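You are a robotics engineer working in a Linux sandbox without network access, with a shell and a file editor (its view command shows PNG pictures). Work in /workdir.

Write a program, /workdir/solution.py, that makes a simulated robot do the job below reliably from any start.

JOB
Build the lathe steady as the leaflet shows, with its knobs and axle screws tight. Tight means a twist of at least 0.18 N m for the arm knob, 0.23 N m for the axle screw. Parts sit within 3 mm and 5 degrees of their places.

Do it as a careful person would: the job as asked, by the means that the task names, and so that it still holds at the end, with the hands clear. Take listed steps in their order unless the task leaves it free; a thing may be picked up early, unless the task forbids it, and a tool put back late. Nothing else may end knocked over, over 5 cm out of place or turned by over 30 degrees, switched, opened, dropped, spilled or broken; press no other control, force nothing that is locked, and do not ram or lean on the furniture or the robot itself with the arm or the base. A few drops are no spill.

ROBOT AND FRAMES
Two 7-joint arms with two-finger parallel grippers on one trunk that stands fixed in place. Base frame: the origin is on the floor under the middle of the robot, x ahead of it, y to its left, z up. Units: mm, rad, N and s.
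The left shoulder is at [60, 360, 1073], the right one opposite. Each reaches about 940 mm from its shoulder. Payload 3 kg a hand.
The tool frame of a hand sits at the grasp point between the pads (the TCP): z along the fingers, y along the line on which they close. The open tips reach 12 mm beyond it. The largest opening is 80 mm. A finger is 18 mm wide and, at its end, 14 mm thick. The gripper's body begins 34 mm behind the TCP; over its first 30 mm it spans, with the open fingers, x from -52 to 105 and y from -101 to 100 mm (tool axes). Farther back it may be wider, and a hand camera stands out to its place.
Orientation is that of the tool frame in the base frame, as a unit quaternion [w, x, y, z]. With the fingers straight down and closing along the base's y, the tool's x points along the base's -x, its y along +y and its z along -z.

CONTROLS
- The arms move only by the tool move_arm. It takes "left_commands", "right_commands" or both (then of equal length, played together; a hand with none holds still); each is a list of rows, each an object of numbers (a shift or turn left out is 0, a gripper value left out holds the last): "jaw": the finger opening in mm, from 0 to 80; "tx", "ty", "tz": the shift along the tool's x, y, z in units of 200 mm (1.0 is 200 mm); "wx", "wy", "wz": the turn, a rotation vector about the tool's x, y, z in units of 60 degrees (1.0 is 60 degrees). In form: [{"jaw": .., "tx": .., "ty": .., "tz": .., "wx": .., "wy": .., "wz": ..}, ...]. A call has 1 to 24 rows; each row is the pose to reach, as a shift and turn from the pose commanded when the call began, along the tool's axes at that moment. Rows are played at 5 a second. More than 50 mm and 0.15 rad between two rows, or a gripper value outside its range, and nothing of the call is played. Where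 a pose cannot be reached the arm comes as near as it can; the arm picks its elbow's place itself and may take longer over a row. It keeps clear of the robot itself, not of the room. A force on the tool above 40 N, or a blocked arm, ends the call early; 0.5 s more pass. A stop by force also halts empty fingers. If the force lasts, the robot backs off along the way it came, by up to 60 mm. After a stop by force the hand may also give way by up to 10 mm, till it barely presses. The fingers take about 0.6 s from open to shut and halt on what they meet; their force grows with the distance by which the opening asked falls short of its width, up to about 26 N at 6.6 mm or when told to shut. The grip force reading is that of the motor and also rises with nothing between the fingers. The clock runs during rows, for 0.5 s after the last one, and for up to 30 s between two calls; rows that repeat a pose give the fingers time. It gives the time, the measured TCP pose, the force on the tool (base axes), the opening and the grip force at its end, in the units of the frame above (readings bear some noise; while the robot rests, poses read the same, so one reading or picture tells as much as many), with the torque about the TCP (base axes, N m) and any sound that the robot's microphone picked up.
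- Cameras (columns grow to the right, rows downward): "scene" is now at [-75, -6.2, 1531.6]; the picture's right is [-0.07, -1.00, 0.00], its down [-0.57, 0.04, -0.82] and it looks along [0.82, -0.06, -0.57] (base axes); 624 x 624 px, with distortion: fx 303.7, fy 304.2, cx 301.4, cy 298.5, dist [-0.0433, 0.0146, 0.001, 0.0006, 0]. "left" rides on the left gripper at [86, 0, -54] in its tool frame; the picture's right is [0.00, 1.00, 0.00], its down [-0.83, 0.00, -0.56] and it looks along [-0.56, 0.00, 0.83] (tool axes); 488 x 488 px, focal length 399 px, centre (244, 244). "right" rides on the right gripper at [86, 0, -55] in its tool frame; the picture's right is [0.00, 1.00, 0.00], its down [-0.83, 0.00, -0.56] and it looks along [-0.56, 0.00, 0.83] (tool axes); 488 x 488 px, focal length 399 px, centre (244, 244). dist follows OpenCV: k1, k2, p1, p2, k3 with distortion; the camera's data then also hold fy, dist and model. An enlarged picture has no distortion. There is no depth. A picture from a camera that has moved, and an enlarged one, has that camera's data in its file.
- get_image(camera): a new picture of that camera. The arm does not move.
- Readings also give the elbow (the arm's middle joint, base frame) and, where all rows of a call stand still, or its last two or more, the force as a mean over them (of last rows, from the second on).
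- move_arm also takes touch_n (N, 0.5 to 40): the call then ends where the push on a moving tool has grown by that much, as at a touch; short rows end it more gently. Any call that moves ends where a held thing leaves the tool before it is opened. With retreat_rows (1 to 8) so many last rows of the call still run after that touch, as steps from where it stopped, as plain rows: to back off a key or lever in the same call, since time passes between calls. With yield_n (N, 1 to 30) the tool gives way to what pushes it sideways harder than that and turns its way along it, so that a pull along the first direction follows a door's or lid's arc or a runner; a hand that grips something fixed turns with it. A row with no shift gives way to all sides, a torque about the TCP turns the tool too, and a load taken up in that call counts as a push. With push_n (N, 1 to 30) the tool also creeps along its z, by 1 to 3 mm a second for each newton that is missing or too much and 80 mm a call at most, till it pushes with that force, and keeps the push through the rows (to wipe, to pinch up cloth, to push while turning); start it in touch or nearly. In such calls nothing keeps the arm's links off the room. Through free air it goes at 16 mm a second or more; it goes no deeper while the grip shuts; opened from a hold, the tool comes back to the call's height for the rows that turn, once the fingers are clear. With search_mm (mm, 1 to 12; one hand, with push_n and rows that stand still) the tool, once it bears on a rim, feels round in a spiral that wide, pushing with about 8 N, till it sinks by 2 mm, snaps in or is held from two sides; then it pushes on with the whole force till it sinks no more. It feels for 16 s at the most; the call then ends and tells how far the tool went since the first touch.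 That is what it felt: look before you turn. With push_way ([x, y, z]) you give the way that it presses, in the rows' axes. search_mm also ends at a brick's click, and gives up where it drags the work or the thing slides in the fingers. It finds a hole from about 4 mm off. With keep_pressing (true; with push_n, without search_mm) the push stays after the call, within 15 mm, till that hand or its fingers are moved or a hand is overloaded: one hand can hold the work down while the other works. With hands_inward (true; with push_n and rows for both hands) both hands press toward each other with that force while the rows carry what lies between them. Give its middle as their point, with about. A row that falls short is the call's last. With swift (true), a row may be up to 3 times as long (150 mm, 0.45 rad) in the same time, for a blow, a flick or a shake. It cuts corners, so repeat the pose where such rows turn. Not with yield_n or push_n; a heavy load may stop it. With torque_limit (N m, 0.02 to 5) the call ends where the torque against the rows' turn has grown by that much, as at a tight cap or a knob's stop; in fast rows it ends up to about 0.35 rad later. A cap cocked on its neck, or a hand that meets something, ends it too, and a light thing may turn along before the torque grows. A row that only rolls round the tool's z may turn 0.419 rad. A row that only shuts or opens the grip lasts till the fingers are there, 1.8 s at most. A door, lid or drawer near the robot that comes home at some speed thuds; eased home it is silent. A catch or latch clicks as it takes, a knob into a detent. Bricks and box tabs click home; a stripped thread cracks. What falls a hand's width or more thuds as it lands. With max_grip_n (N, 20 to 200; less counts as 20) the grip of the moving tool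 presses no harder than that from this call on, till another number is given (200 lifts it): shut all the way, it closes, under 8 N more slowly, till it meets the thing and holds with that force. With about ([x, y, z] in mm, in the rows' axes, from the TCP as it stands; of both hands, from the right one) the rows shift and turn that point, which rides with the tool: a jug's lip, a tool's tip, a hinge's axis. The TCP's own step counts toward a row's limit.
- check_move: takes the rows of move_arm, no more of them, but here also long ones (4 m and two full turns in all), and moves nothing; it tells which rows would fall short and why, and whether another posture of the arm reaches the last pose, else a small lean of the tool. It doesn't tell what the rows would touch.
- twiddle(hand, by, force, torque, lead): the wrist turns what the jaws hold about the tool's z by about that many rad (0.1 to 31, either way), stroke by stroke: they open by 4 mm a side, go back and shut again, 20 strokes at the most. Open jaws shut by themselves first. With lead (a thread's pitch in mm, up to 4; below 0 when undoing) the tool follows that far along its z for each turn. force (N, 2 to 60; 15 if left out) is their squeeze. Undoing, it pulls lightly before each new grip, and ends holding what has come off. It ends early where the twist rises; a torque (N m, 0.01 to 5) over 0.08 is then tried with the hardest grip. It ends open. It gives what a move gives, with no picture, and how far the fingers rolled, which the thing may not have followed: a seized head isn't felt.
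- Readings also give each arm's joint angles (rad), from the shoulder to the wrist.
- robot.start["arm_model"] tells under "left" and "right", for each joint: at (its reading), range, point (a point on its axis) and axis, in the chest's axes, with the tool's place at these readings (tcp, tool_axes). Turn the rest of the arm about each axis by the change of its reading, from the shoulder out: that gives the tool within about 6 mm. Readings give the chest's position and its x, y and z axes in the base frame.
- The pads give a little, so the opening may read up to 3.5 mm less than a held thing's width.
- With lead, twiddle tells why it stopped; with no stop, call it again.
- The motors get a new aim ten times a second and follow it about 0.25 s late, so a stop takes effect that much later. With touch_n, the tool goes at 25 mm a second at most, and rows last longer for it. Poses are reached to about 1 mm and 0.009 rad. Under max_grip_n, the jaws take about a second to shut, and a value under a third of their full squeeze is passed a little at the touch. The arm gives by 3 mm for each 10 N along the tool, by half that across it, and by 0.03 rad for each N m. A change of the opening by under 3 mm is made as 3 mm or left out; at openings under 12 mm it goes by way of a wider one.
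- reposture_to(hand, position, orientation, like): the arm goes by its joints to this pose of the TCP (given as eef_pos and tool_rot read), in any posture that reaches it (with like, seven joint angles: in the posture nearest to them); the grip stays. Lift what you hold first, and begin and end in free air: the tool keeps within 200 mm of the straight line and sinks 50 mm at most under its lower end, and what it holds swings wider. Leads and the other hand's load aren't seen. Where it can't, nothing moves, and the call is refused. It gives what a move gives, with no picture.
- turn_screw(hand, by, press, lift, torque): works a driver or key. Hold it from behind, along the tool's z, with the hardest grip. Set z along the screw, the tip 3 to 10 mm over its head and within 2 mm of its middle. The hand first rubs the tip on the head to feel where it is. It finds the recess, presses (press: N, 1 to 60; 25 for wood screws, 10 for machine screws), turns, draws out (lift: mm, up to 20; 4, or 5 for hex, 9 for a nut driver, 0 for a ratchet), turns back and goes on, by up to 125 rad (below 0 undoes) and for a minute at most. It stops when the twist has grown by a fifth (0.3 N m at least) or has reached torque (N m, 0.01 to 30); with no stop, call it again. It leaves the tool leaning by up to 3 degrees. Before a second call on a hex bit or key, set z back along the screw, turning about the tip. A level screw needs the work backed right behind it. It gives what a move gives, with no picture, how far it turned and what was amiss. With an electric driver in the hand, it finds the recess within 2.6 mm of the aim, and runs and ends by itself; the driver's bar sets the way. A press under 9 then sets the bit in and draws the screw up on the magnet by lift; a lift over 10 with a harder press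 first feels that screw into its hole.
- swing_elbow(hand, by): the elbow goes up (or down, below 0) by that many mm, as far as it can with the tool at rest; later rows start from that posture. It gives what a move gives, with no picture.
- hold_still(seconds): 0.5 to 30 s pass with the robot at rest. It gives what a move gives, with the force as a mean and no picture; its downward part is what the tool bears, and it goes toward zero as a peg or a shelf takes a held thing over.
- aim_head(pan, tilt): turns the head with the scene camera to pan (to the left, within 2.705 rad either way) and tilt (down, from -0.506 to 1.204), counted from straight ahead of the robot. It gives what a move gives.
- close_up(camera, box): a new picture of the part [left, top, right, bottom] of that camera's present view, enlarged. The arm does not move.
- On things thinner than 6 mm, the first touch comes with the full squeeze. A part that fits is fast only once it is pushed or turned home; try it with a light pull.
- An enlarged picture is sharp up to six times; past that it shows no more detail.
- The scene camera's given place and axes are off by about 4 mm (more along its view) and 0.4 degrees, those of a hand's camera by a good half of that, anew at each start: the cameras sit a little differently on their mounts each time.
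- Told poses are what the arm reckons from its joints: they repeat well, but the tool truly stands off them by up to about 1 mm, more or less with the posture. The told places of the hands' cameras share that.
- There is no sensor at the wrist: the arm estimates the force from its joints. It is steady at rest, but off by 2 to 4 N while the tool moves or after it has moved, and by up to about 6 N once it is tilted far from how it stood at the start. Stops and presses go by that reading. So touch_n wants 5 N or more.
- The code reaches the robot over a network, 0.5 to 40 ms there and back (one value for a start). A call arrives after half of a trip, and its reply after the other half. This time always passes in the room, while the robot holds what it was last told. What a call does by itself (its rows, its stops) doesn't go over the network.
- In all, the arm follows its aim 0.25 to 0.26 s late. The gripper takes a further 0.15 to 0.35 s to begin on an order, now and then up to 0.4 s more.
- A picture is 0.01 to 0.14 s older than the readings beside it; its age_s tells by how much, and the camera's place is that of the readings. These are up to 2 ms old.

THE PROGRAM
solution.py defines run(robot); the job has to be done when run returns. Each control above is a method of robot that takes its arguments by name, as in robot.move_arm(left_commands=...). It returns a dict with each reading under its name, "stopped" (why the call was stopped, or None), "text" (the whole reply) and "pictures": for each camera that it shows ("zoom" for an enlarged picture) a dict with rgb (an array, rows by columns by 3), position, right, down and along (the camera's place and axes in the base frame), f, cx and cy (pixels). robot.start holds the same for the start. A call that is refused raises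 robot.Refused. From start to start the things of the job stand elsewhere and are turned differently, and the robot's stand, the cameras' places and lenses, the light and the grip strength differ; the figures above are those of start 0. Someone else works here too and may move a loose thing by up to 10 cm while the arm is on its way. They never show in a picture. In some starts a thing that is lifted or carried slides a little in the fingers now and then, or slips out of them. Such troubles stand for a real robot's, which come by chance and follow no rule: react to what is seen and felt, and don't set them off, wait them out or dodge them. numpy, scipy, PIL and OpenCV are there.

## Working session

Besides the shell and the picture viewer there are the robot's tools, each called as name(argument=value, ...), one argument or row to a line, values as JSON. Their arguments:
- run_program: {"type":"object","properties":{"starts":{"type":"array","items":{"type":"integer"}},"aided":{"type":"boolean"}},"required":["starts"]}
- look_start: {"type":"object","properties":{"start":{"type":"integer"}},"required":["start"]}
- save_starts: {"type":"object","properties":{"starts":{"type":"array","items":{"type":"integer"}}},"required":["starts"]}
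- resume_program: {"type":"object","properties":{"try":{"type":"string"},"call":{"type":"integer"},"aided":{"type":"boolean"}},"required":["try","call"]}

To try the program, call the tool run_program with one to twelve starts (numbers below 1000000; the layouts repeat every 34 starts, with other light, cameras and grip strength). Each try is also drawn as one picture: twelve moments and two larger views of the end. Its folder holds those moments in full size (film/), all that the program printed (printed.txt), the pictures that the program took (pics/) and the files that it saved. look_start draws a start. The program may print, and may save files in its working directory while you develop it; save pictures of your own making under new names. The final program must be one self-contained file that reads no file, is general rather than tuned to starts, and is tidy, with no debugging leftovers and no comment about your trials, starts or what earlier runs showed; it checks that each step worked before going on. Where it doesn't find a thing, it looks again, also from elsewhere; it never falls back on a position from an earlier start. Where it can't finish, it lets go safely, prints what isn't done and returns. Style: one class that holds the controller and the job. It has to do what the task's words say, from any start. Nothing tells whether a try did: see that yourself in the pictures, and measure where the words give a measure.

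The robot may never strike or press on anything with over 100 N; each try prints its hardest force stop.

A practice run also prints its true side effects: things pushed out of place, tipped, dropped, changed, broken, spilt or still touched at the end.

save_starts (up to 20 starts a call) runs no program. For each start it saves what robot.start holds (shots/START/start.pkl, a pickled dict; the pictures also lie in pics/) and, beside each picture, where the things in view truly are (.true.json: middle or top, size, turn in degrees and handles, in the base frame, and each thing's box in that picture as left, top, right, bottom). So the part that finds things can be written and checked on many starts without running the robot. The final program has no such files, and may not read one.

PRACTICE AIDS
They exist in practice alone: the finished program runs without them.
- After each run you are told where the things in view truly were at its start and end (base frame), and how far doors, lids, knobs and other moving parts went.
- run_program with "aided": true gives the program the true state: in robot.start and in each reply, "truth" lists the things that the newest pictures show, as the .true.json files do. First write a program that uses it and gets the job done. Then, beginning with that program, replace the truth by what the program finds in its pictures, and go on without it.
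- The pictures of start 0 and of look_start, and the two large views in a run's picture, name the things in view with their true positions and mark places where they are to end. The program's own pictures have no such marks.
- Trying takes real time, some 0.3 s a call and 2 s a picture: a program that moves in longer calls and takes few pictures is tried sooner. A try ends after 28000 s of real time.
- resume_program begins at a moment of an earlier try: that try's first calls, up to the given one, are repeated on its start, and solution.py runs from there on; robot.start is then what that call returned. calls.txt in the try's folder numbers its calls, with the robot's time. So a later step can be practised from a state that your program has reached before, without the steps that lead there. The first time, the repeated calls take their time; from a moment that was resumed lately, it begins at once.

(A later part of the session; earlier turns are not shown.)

```bash
cd /workdir; wc -l src/*.py; ls runs | tail -20
```

```text
   168 src/a_geo.py
    81 src/b_models.py
   233 src/c_fit.py
   110 src/d_space.py
   268 src/e_find.py
   303 src/f_plan.py
   834 src/g_ctrl.py
  1997 total
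022_start11
022_start12
022_start13
022_start14
022_start15
022_start16
022_start17
022_start4
023_start0
023_start12
023_start14
023_start16
024_start0
024_start12
024_start14
024_start16
025_start12
025_start14
025_start15
025_start16
```

```bash
cd /workdir; sed -n 1,420p src/g_ctrl.py
```

```text
# ---------------------------------------------------------------- the robot at work

BENCH_LEVEL, SURVEY_HEIGHT, HOVER = 749.0, 1210.0, 55.0
PARKED = {hand: tool_pose([500, 420 * side, 1040], 0) for hand, side in SIDES.items()}
LOOKING_DOWN = np.array([[0, -1, 0], [-1, 0, 0], [0, 0, -1.0]])
STATIONS = (("left", 65), ("left", 260), ("left", 455), ("right", -520), ("right", -325), ("right", -130))
TILES = [[left, top, left + 174, top + 174] for top in (0, 174) for left in (70, 244)]
ROW_KEYS = ("tx", "ty", "tz", "wx", "wy", "wz")
ORDER = ("foot", "arm", "washer", "knob", "axle", "wheel", "screw")
THREAD_START = {"knob": 6.2, "screw": 4.5}
PITCH, KNOB_TORQUE, SCREW_TORQUE, STROKE = 1.0, 0.3, 0.33, deg(300)


class Builder:
    """Drives the robot and keeps what is known about the bench. A step that goes wrong raises RuntimeError."""

    def __init__(self, robot):
        self.robot, self.state, self.cameras = robot, robot.start, {}
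        for hand in HANDS:
            picture = robot.start["pictures"][hand]
            left, _, right = np.linalg.svd(np.c_[picture["right"], picture["down"], picture["along"]])
            self.cameras[hand] = Bag(frame=inverse(self.tool(hand)) @ pose(picture["position"], left @ right),
                                     f=picture["f"], centre=np.array([picture["cx"], picture["cy"]]) - 0.5)
        self.bench = np.full(MAP_SIZE, BENCH_LEVEL + 130, np.float32)
        self.board = self.ring = self.home = self.key = self.held = self.attempt = self.unchecked = None
        self.loose, self.fitted, self.tight, self.flops, self.unsure = [], {}, set(), [], False

    # ------------------------------------------------------------ moving

    def call(self, control, **arguments):
        reply = getattr(self.robot, control)(**arguments)
        if "left_eef_pos" in reply:
            self.state = reply
        return reply

    def tool(self, hand):
        rotation = Rotation.from_quat(np.roll(self.state[hand + "_tool_rot"], -1))
        return pose(self.state[hand + "_eef_pos"], rotation.as_matrix())

    def jaw(self, hand):
        return self.state[hand + "_gripper_width"]

    def roll(self, hand):
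        return self.state[hand + "_joint angles"][6]

    def move(self, hand, rows, **options):
        """Plays rows. Gives the reason if they were cut short."""
        return self.call("move_arm", **{hand + "_commands": rows}, **options)["stopped"]

    def play(self, hand, frames, jaw=None, **options):
        """Moves a hand through poses. Gives the reason if it was stopped."""
        frames = [row for before, frame in zip([self.tool(hand), *frames], frames) for row in line(before, frame)]
        for first in range(0, len(frames), 24):
            steps = inverse(self.tool(hand)) @ np.array(frames[first:first + 24])
            rows = [dict(zip(ROW_KEYS, np.r_[step[:3, 3] / 200, turn_vector(step[:3, :3]) / deg(60)].tolist()),
                         **({} if jaw is None else {"jaw": float(jaw)})) for step in steps]
            stopped = self.move(hand, rows, **options)
            if stopped:
                return stopped
        return None

    def glide(self, hand, target, step=45.0, settle=0, **options):
        """Moves a hand in a straight line, in rows of at most `step`, and rests there for `settle` rows."""
        return self.play(hand, line(self.tool(hand), target, step) + [target] * settle, **options)

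    def set_jaw(self, hand, opening):
        self.move(hand, [{"jaw": float(opening)}] * 2)

    def lower(self, hand, target, touch=10.0, stages=((25, 15), (8, 4), (0, 1.5)), up=UP):
        """Goes down to a pose in stages (height, step), which evens out the arm's errors.

        Gives the height at which the tool ends, which is more than zero after a touch.
        """
        for height, step in stages:
            if self.glide(hand, shifted(target, up * height), step, touch_n=touch):
                break
        return (self.tool(hand) - target)[:3, 3] @ up

    def withdraw(self, hand, height=HOVER, up=UP):
        """Goes straight up: slowly at first, and at rest in the end."""
        start = self.tool(hand)
        heights = [*np.arange(4, 13, 4), *np.linspace(12, height, int(height / 20) + 2)[1:], height, height]
        return self.play(hand, [shifted(start, up * rise) for rise in heights])

    def travel(self, hand, target, jaw=None):
        """Takes a hand to a pose, over everything that stands in between. The other hand makes room."""
        other = HANDS[hand == "left"]
        if target is not PARKED[hand] and np.linalg.norm((self.tool(other) - PARKED[other])[:3, 3]) > 30:
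            self.travel(other, PARKED[other])
        if abs(self.roll(hand) - posture(hand, self.tool(hand))[2]) > 0.4:
            self.call("swing_elbow", hand=hand, by=300)
        start, body = self.tool(hand), [HAND, fingers(0, np.ceil(max(self.jaw(hand), jaw or 0)), 9)]
        if self.holds(hand):
            body.append(apply(self.held.part, MODELS[self.held.kind].skin))
        floor = np.maximum(widen(self.heights(), 10), BENCH_LEVEL + 20)
        for level in np.arange(min(start[2, 3], target[2, 3]), 1200, 15):
            first, last = (shifted(frame, UP * max(0, level - frame[2, 3])) for frame in (start, target))
            path = sweep(hand, first, last, self.roll(hand))
            if headroom(floor, path, np.vstack(body)).min() > 10:
                break
        else:
            first, last = start, target
            path = sweep(hand, first, last, self.roll(hand))
        stopped = first[2, 3] > start[2, 3] and self.glide(hand, first)
        stopped = stopped or self.play(hand, [*path[4::4], last, last], jaw)
        stopped = stopped or last[2, 3] > target[2, 3] and self.glide(hand, target, settle=2)
        miss = inverse(self.tool(hand)) @ target
        if stopped or np.linalg.norm(miss[:3, 3]) > 8 or np.linalg.norm(turn_vector(miss[:3, :3])) > 0.08:
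            raise RuntimeError(f"the {hand} hand did not get where it was sent ({stopped or 'out of reach'})")

    # ------------------------------------------------------------ what stands where

    def holds(self, hand):
        return self.held is not None and self.held.hand == hand

    def ground(self):
        """Height map of all that a loose part can lie on."""
        return self.bench if self.board is None else build_up(self.bench, solids_of(self.steady()))

    def steady(self):
        """The ring and the parts on it."""
        return [Bag(kind="ring", pose=self.ring)] + [Bag(kind=kind, pose=self.ring @ frame)
                                                     for (kind, _), frame in self.fitted.items()]

    def heights(self, *without):
        """Height map of everything but these things and what is held."""
        skipped = {id(thing) for thing in (*without, self.held and self.held.thing, None)}
        return build_up(self.ground(), solids_of(thing for thing in [*self.loose, self.key] if id(thing) not in skipped))

    def forget(self, thing):
        self.loose = [other for other in self.loose if other is not thing]

    def bias(self, tools):
        """A cost for tool poses like those that have failed."""
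        return sum(6.0 * ((np.linalg.norm((tools - flop)[:, :3, 3], axis=1) < 20)
                          & (np.linalg.norm((tools - flop)[:, :3, :3], axis=(1, 2)) < 0.45)) for flop in self.flops)

    # ------------------------------------------------------------ looking

    def look(self, hand, box=None, screen=None):
        """A shot from a hand's camera, of its whole view or of a box in it."""
        reply = self.call("close_up", camera=hand, box=box) if box else self.call("get_image", camera=hand)
        picture, tool = reply["pictures"]["zoom" if box else hand], self.tool(hand)
        blinds = finger_blocks(self.jaw(hand))
        if self.holds(hand):
            blinds += [placed(self.held.part, solid) for solid in MODELS[self.held.kind].solids]
        image = np.asarray(picture["rgb"], np.float32)
        return Bag(frame=tool @ self.cameras[hand].frame, f=picture["f"], image=image, size=np.array(image.shape[1::-1]),
                   centre=np.array([picture["cx"], picture["cy"]]) - 0.5, tool=tool, jaw=self.jaw(hand),
                   blinds=[placed(tool, solid) for solid in blinds], screen=screen)

    def box_around(self, hand, point, radius):
        """The box in a hand's view around a point that is given in the tool's frame."""
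        camera = self.cameras[hand]
        side = int(2 * camera.centre[0] + 1)
        half = int(np.clip(radius * scale_at(camera, point), side / 12, side / 2))
        middle = np.clip(project(camera, point), half, side - half).astype(int)
        return [*(middle - half).tolist(), *(middle + half).tolist()]

    def look_down_from(self, hand, x, y):
        """Holds a hand's camera high over a place, looking straight down and turned no more than the wrist needs."""
        tools = np.array([pose([x, y, SURVEY_HEIGHT], turn(UP * yaw) @ LOOKING_DOWN) @ inverse(self.cameras[hand].frame)
                          for yaw in deg([0, 8, -8, 16, -16, 24, -24, 32, -32])])
        self.travel(hand, tools[np.isfinite(strain(hand, tools)).argmax()], 80)

    def seek_ring(self):
        """Finds the ring anywhere on the bench."""
        for hand, x, y in (("right", 690, -100), ("left", 690, 100), ("right", 690, -300), ("left", 620, 0)):
            self.look_down_from(hand, x, y)
            found = find_ring(self.look(hand), assembly(self.fitted), BENCH_LEVEL)
            if found.match > 0.45:
                self.ring = found.pose if self.board is None else shifted(found.pose, UP * (self.ring - found.pose)[2, 3])
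                return
        raise RuntimeError("the ring is not in sight")

    def calibrate(self, hand):
        """Measures how a camera sits on its hand, from two opposite views of the ring."""
        outward = (self.ring[:3, 3] - SHOULDERS[hand]) * [1, 1, 0]
        spot, fits = self.ring[:3, 3] + UP * 190 - unit(outward) * max(0, np.linalg.norm(outward) - 750), []
        for yaw, jaw in ((90, 70), (-90, 20)):
            self.travel(hand, tool_pose(spot, bearing(outward) + SIDES[hand] * deg(yaw)), jaw)
            shot, found = self.look(hand), Bag(pose=self.ring)
            for reach in (8, 2):
                found = fit([shot], MODELS["ring"].layers, found.pose, [4, 4, 4, 0.01, 0.01, 0.01], reach)
            if found.match < 0.45:
                raise RuntimeError("the ring is not where it was seen")
            fits.append(found)
        result = calibrate(fits, self.cameras[hand].frame)
        if np.linalg.norm((result.mount - self.cameras[hand].frame)[:3, 3]) > 10:
            raise RuntimeError(f"the {hand} camera could not be calibrated")
        self.cameras[hand].frame = result.mount
        self.ring = level_pose(result.ring[:3, 3], bearing(result.ring[:3, 0]))

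    def tour(self, stations, shift=(0, 0)):
        """Enlarged shots straight down from stations along the bench."""
        found = []
        for hand, y in stations:
            self.look_down_from(hand, self.home[0, 3] - 80 + shift[0], self.home[1, 3] + 12 + y + shift[1])
            found.append([self.look(hand, box) for box in TILES])
        return found

    def stations_near(self, *frames):
        return [(hand, y) for hand, y in STATIONS if any(abs(self.home[1, 3] + 12 + y - frame[1, 3]) < 190 for frame in frames)]

    def get_bearings(self):
        """Calibrates the cameras and finds the ring, the board, the key and the loose parts."""
        self.seek_ring()
        for hand in ("right", "left"):
            self.calibrate(hand)
        self.home = self.ring
        stations = self.tour(STATIONS)
        tiles = sum(stations, [])
        board = fit(tiles, MODELS["board"].layers, self.ring @ level_pose([-12.5, 0, 0], np.pi / 2), [8, 8, 0, 0, 0, 0.02], 8,
                    slack=SLACK).pose
        self.board, self.bench = board, bench_heights(board)
        self.key = Bag(kind="key", pose=fit_key(tiles, board, board @ level_pose(KEY_BLOCK * [1, 1, 0] + UP * 2, np.pi / 2)).pose)
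        self.bench = build_up(self.bench, [solid for view in self.take_stock(stations) for solid in cloth_solids(view)])

    def take_stock(self, stations):
        """Checks the loose parts that these shots show and looks for those that are missing. Gives the plan views."""
        tiles, ground = sum(stations, []), self.ground()
        screen, relief = build_up(ground, solids_of([self.key])), terrain(ground)
        for tile in tiles:
            tile.screen, tile.tones = screen, tones(tile, ground, self.board[2, 3])
        views = [mosaic(shots, self.board[2, 3] + 6) for shots in stations]
        for thing in list(self.loose):
            if any(in_view(tile, centre_of(thing), -1) for tile in tiles):
                seen = examine(thing.kind, facing(tiles, centre_of(thing)), thing.pose, relief, 4)
                self.forget(thing)
                self.loose += [seen] * (seen.merit > 0.55)
        fixed = [placed(self.board, solid) for solid in MODELS["board"].solids[1:]] + solids_of([self.key, *self.steady()])
        fixed = [solid for solid in fixed if not getattr(solid, "bore", 0)]
        for kind in COUNTS:
            if self.missing(kind):
                self.loose += find_parts(kind, self.missing(kind), tiles, views, relief, fixed + solids_of(self.loose))
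        return views

    def missing(self, kind):
        return COUNTS[kind] - sum(thing.kind == kind for thing in self.loose + self.steady())

    def search_for(self, kind):
        """Looks the bench over, from more and more places, till a loose part of a kind is known."""
        for shift in ((0, 0), (-70, 95), (60, -60)):
            if not any(thing.kind == kind for thing in self.loose):
                self.take_stock(self.tour(STATIONS, shift))
        if not any(thing.kind == kind for thing in self.loose):
            raise RuntimeError(f"no {kind} is in sight")

    def see_ring(self, hand):
        """Corrects the ring's pose from where a hand is; it may have been turned about that hand. Gives the shot."""
        shot, layers = self.look(hand, screen=self.heights()), assembly(self.fitted)
        best = fit([shot], layers, self.ring, [3, 3, 0.1, 0, 0, 0.03], 4)
        for pivot, angles, enough in ((best.pose, (3, -3), 0.8), (self.tool(hand), sorted(range(-27, 28, 3), key=abs), 0.68)):
            for angle in angles:
                if best.match < enough:
                    start = turned(self.ring if len(angles) > 2 else pivot, UP * deg(angle), pivot[:3, 3])
                    found = fit([shot], layers, start, [3, 3, 0.1, 0, 0, 0.03], 4 if len(angles) == 2 else 9)
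                    best = found if found.match > best.match + 0.04 else best
        if best.match < 0.45:
            raise RuntimeError("the ring is not where it was")
        self.ring = best.pose
        return shot

    def see_seated(self, hand, kind, index):
        """Corrects the poses of the ring and of a part on it from where a hand is. Gives whether the part is there."""
        shot, shape = self.see_ring(hand), MODELS[kind]
        others = {key: frame for key, frame in self.fitted.items() if key != (kind, index)}
        shot.screen = build_up(self.bench, solids_of(Bag(kind=key[0], pose=self.ring @ frame) for key, frame in others.items()
                                                     if key[1] != index))
        expected = self.seat_in(shot, kind, index) @ self.fitted[kind, index]
        doubt = [0.5, 0.5, 2, 0, 0, 0.15] if kind in THREAD_START else [3, 3, 0.1, 0, 0, 0.1]
        starts = {"knob": [level_pose(UP * z, deg(spin)) for spin in (0, 20, 40) for z in (0, 3)],
                  "arm": [pose([x, 0, 0]) for x in (0, -6, 6)]}.get(kind, [np.eye(4)])
        found = max((fit([shot], shape.layers, expected @ start, doubt, 3, shape.middle) for start in starts),
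                    key=lambda found: found.match)
        offset = (inverse(expected) @ found.pose)[:3, 3]
        if found.match < 0.45 or np.hypot(offset[0] * (kind != "arm"), offset[1]) > 2:
            return False
        if kind in ("arm", *THREAD_START):
            moved = self.fitted[kind, index] @ inverse(expected) @ found.pose
            self.fitted[kind, index] = moved if kind == "arm" else level_pose(
                np.r_[self.fitted[kind, index][:2, 3], moved[2, 3]], bearing(moved[:3, 0]))
        return True

    def seat_in(self, shot, kind, index):
        """The ring's pose as the surroundings of one seat show it."""
        focus = (*seat_of(kind, index, self.fitted)[:2, 3], 60 if kind in BARS else 30)
        found = fit([shot], assembly(self.fitted), self.ring, [0.7, 0.7, 0, 0, 0, 0], 1.5, focus=focus)
        return found.pose if found.match > 0.5 and found.seen > 30 else self.ring

    def see_loose(self, hand, thing):
        """Corrects a loose part's pose from where a hand is, unless it is hidden from there."""
        kind, ground = thing.kind, self.ground()
        shot, relief = self.look(hand, screen=self.heights(thing)), terrain(ground)
        if in_sight(shot, apply(thing.pose, MODELS[kind].skin)).mean() < 0.3:
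            return
        shot.tones = tones(shot, ground, self.board[2, 3])
        seen = examine(kind, [shot], thing.pose, relief, 5)
        if seen.merit < 0.6:
            rotations = attitudes(kind, [0] if kind in (*DISCS, "knob") else [], 20) + [thing.pose[:3, :3]]
            seen = max(seen, identify(kind, [shot], centre_of(thing), rotations, relief), key=lambda found: found.merit)
        if seen.merit < 0.3:
            self.forget(thing)
            raise RuntimeError(f"the {kind} is not where it was")
        thing.pose = seen.pose

    def see_held(self):
        """Checks the grip and measures how the part lies in the fingers."""
        held = self.check_grip()
        shape = MODELS[held.kind]
        shot = self.look(held.hand, self.box_around(held.hand, apply(held.part, shape.middle), 8 + np.ptp(shape.skin, axis=0).max() / 2))
        shot.frame, shot.blinds = self.cameras[held.hand].frame, finger_blocks(shot.jaw)
        found = fit([shot], shape.layers, held.part, held.doubt, 4, apply(inverse(held.part), UP * 5))
        if found.match > 0.4:
            held.part = found.pose

    # ------------------------------------------------------------ taking and setting down

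    def check_grip(self):
        held = self.held
        if not max(1.5, held.width - 5) < self.jaw(held.hand) < held.width + 1.2:
            self.held = None
            self.set_jaw(held.hand, max(held.opening, self.jaw(held.hand)))
            raise RuntimeError(f"the {held.kind} is not in the fingers")
        return held

    def seize(self, thing, stance, tool, up=UP):
        """Goes down to a tool pose and closes the fingers on a thing."""
        hand, grip = stance.hand, stance.grip
        if self.lower(hand, tool, up=up) > 1.5:
            raise RuntimeError(f"the hand was stopped on its way down to the {thing.kind}")
        self.set_jaw(hand, 0)
        self.held = Bag(thing=thing, kind=thing.kind, hand=hand, part=grip.part, width=grip.width, opening=stance.opening,
                        doubt=grip.doubt, origin=Bag(hand=hand, grip=grip, tool=tool, opening=stance.opening))
        self.check_grip()

    def release(self, opening, up=UP):
        """Lets go and draws back."""
        hand, self.held = self.held.hand, None
        self.set_jaw(hand, opening)
        if self.withdraw(hand, up=up):
            raise RuntimeError("the hand was caught as it drew back")

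    def pick(self, thing, stance):
        """Lifts a loose part. Does not, and gives False, if a closer look shows that it lies too differently."""
        hand, kind, self.attempt = stance.hand, thing.kind, stance.tool
        self.travel(hand, shifted(stance.tool, UP * HOVER), stance.opening)
        self.see_loose(hand, thing)
        tool = nearest_twin(kind, thing.pose, stance.tool @ stance.grip.part) @ stance.grip.tool
        if np.abs(apply(tool, fingers(0, 40, 99)) - apply(stance.tool, fingers(0, 40, 99))).max() > 1.5:
            cost, opening = tightness(margins(self.heights(thing)), tool[None], stance.grip.width)
            if not np.isfinite(cost[0] + strain(hand, tool)) or angle_between(tool[:3, 2], stance.tool[:3, 2]) > 0.2:
                return False
            stance.opening = opening[0]
        if abs(stance.opening - self.jaw(hand)) > 2 or np.linalg.norm((tool - stance.tool)[:3]) > 4:
            self.travel(hand, shifted(tool, UP * HOVER), stance.opening)
        self.seize(thing, stance, tool)
        if self.withdraw(hand):
            raise RuntimeError(f"the {kind} did not come away")
        self.check_grip()
        return True

    def set_down(self, stance):
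        """Sets the held part down on the bench."""
        held, rest, self.attempt = self.held, stance.tool @ stance.grip.part, stance.tool
        self.travel(held.hand, shifted(stance.tool, UP * HOVER))
        self.see_held()
        height = self.lower(held.hand, rest @ inverse(held.part), 8.0)
        if height > 6 and stance is not held.origin:
            raise RuntimeError(f"the place for the {held.kind} is not free")
        held.thing.pose = lowered(held.kind, self.tool(held.hand) @ held.part, terrain(self.ground()))
        self.release(stance.opening)

    def push(self, thing, push):
        """Pushes a loose part along with the shut fingers and looks where it ends."""
        hand, before, self.attempt = push.hand, centre_of(thing), push.tool
        self.travel(hand, shifted(push.tool, UP * HOVER), 0)
        self.see_loose(hand, thing)
        if np.linalg.norm(centre_of(thing) - before) < 3:
            if self.lower(hand, push.tool, 8.0) > 1.5:
                raise RuntimeError(f"the hand was stopped on its way down beside the {thing.kind}")
            self.glide(hand, push.end, 4, touch_n=10)
            self.glide(hand, shifted(self.tool(hand), unit((push.tool - push.end)[:3, 3]) * 6))
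            self.withdraw(hand)
            self.flops.append(push.tool)
            self.take_stock(self.tour(self.stations_near(push.end)))

    def shift(self, plan):
        """Brings a loose part to another place on the bench."""
        if hasattr(plan, "push"):
            self.push(plan.thing, plan.push)
        elif self.pick(plan.thing, plan.pick):
            self.set_down(plan.put)

    # ------------------------------------------------------------ choosing what to do

    def picks(self, thing, choices, room, hands=HANDS):
        """The ways to take a thing with one of some grips, for each hand that has any."""
        found = {hand: stances(hand, twins(thing.kind, thing.pose), choices, room, 0.0, self.bias) for hand in hands}
        return {hand: picks for hand, picks in found.items() if picks}

    def pick_cost(self, thing, choices, room, hands=HANDS):
        return min((pick.cost + pick.grip.cost for picks in self.picks(thing, choices, room, hands).values()
                    for pick in picks.values()), default=np.inf)

    def plan_direct(self, thing, goals, room):
        """The best plan that takes a thing with one grip to one of the goals, which are stances by hand."""
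        return cheapest(plan for goal in goals for hand, puts in goal.items()
                        for picks in self.picks(thing, [put.grip for put in puts.values()], room, [hand]).values()
                        for plan in pairings(picks, puts))

    def plan_detour(self, thing, tilt, sequel, hands=HANDS, reach=800, keep_out=()):
        """The best plan that sets a thing down within reach of one of the hands. sequel(thing, room) is the cost from there."""
        heights = self.heights(thing)
        room = margins(heights)
        picks = {hand: varied(own) for hand, own in self.picks(thing, grips(thing.kind), room).items()}
        if not picks:
            return None
```

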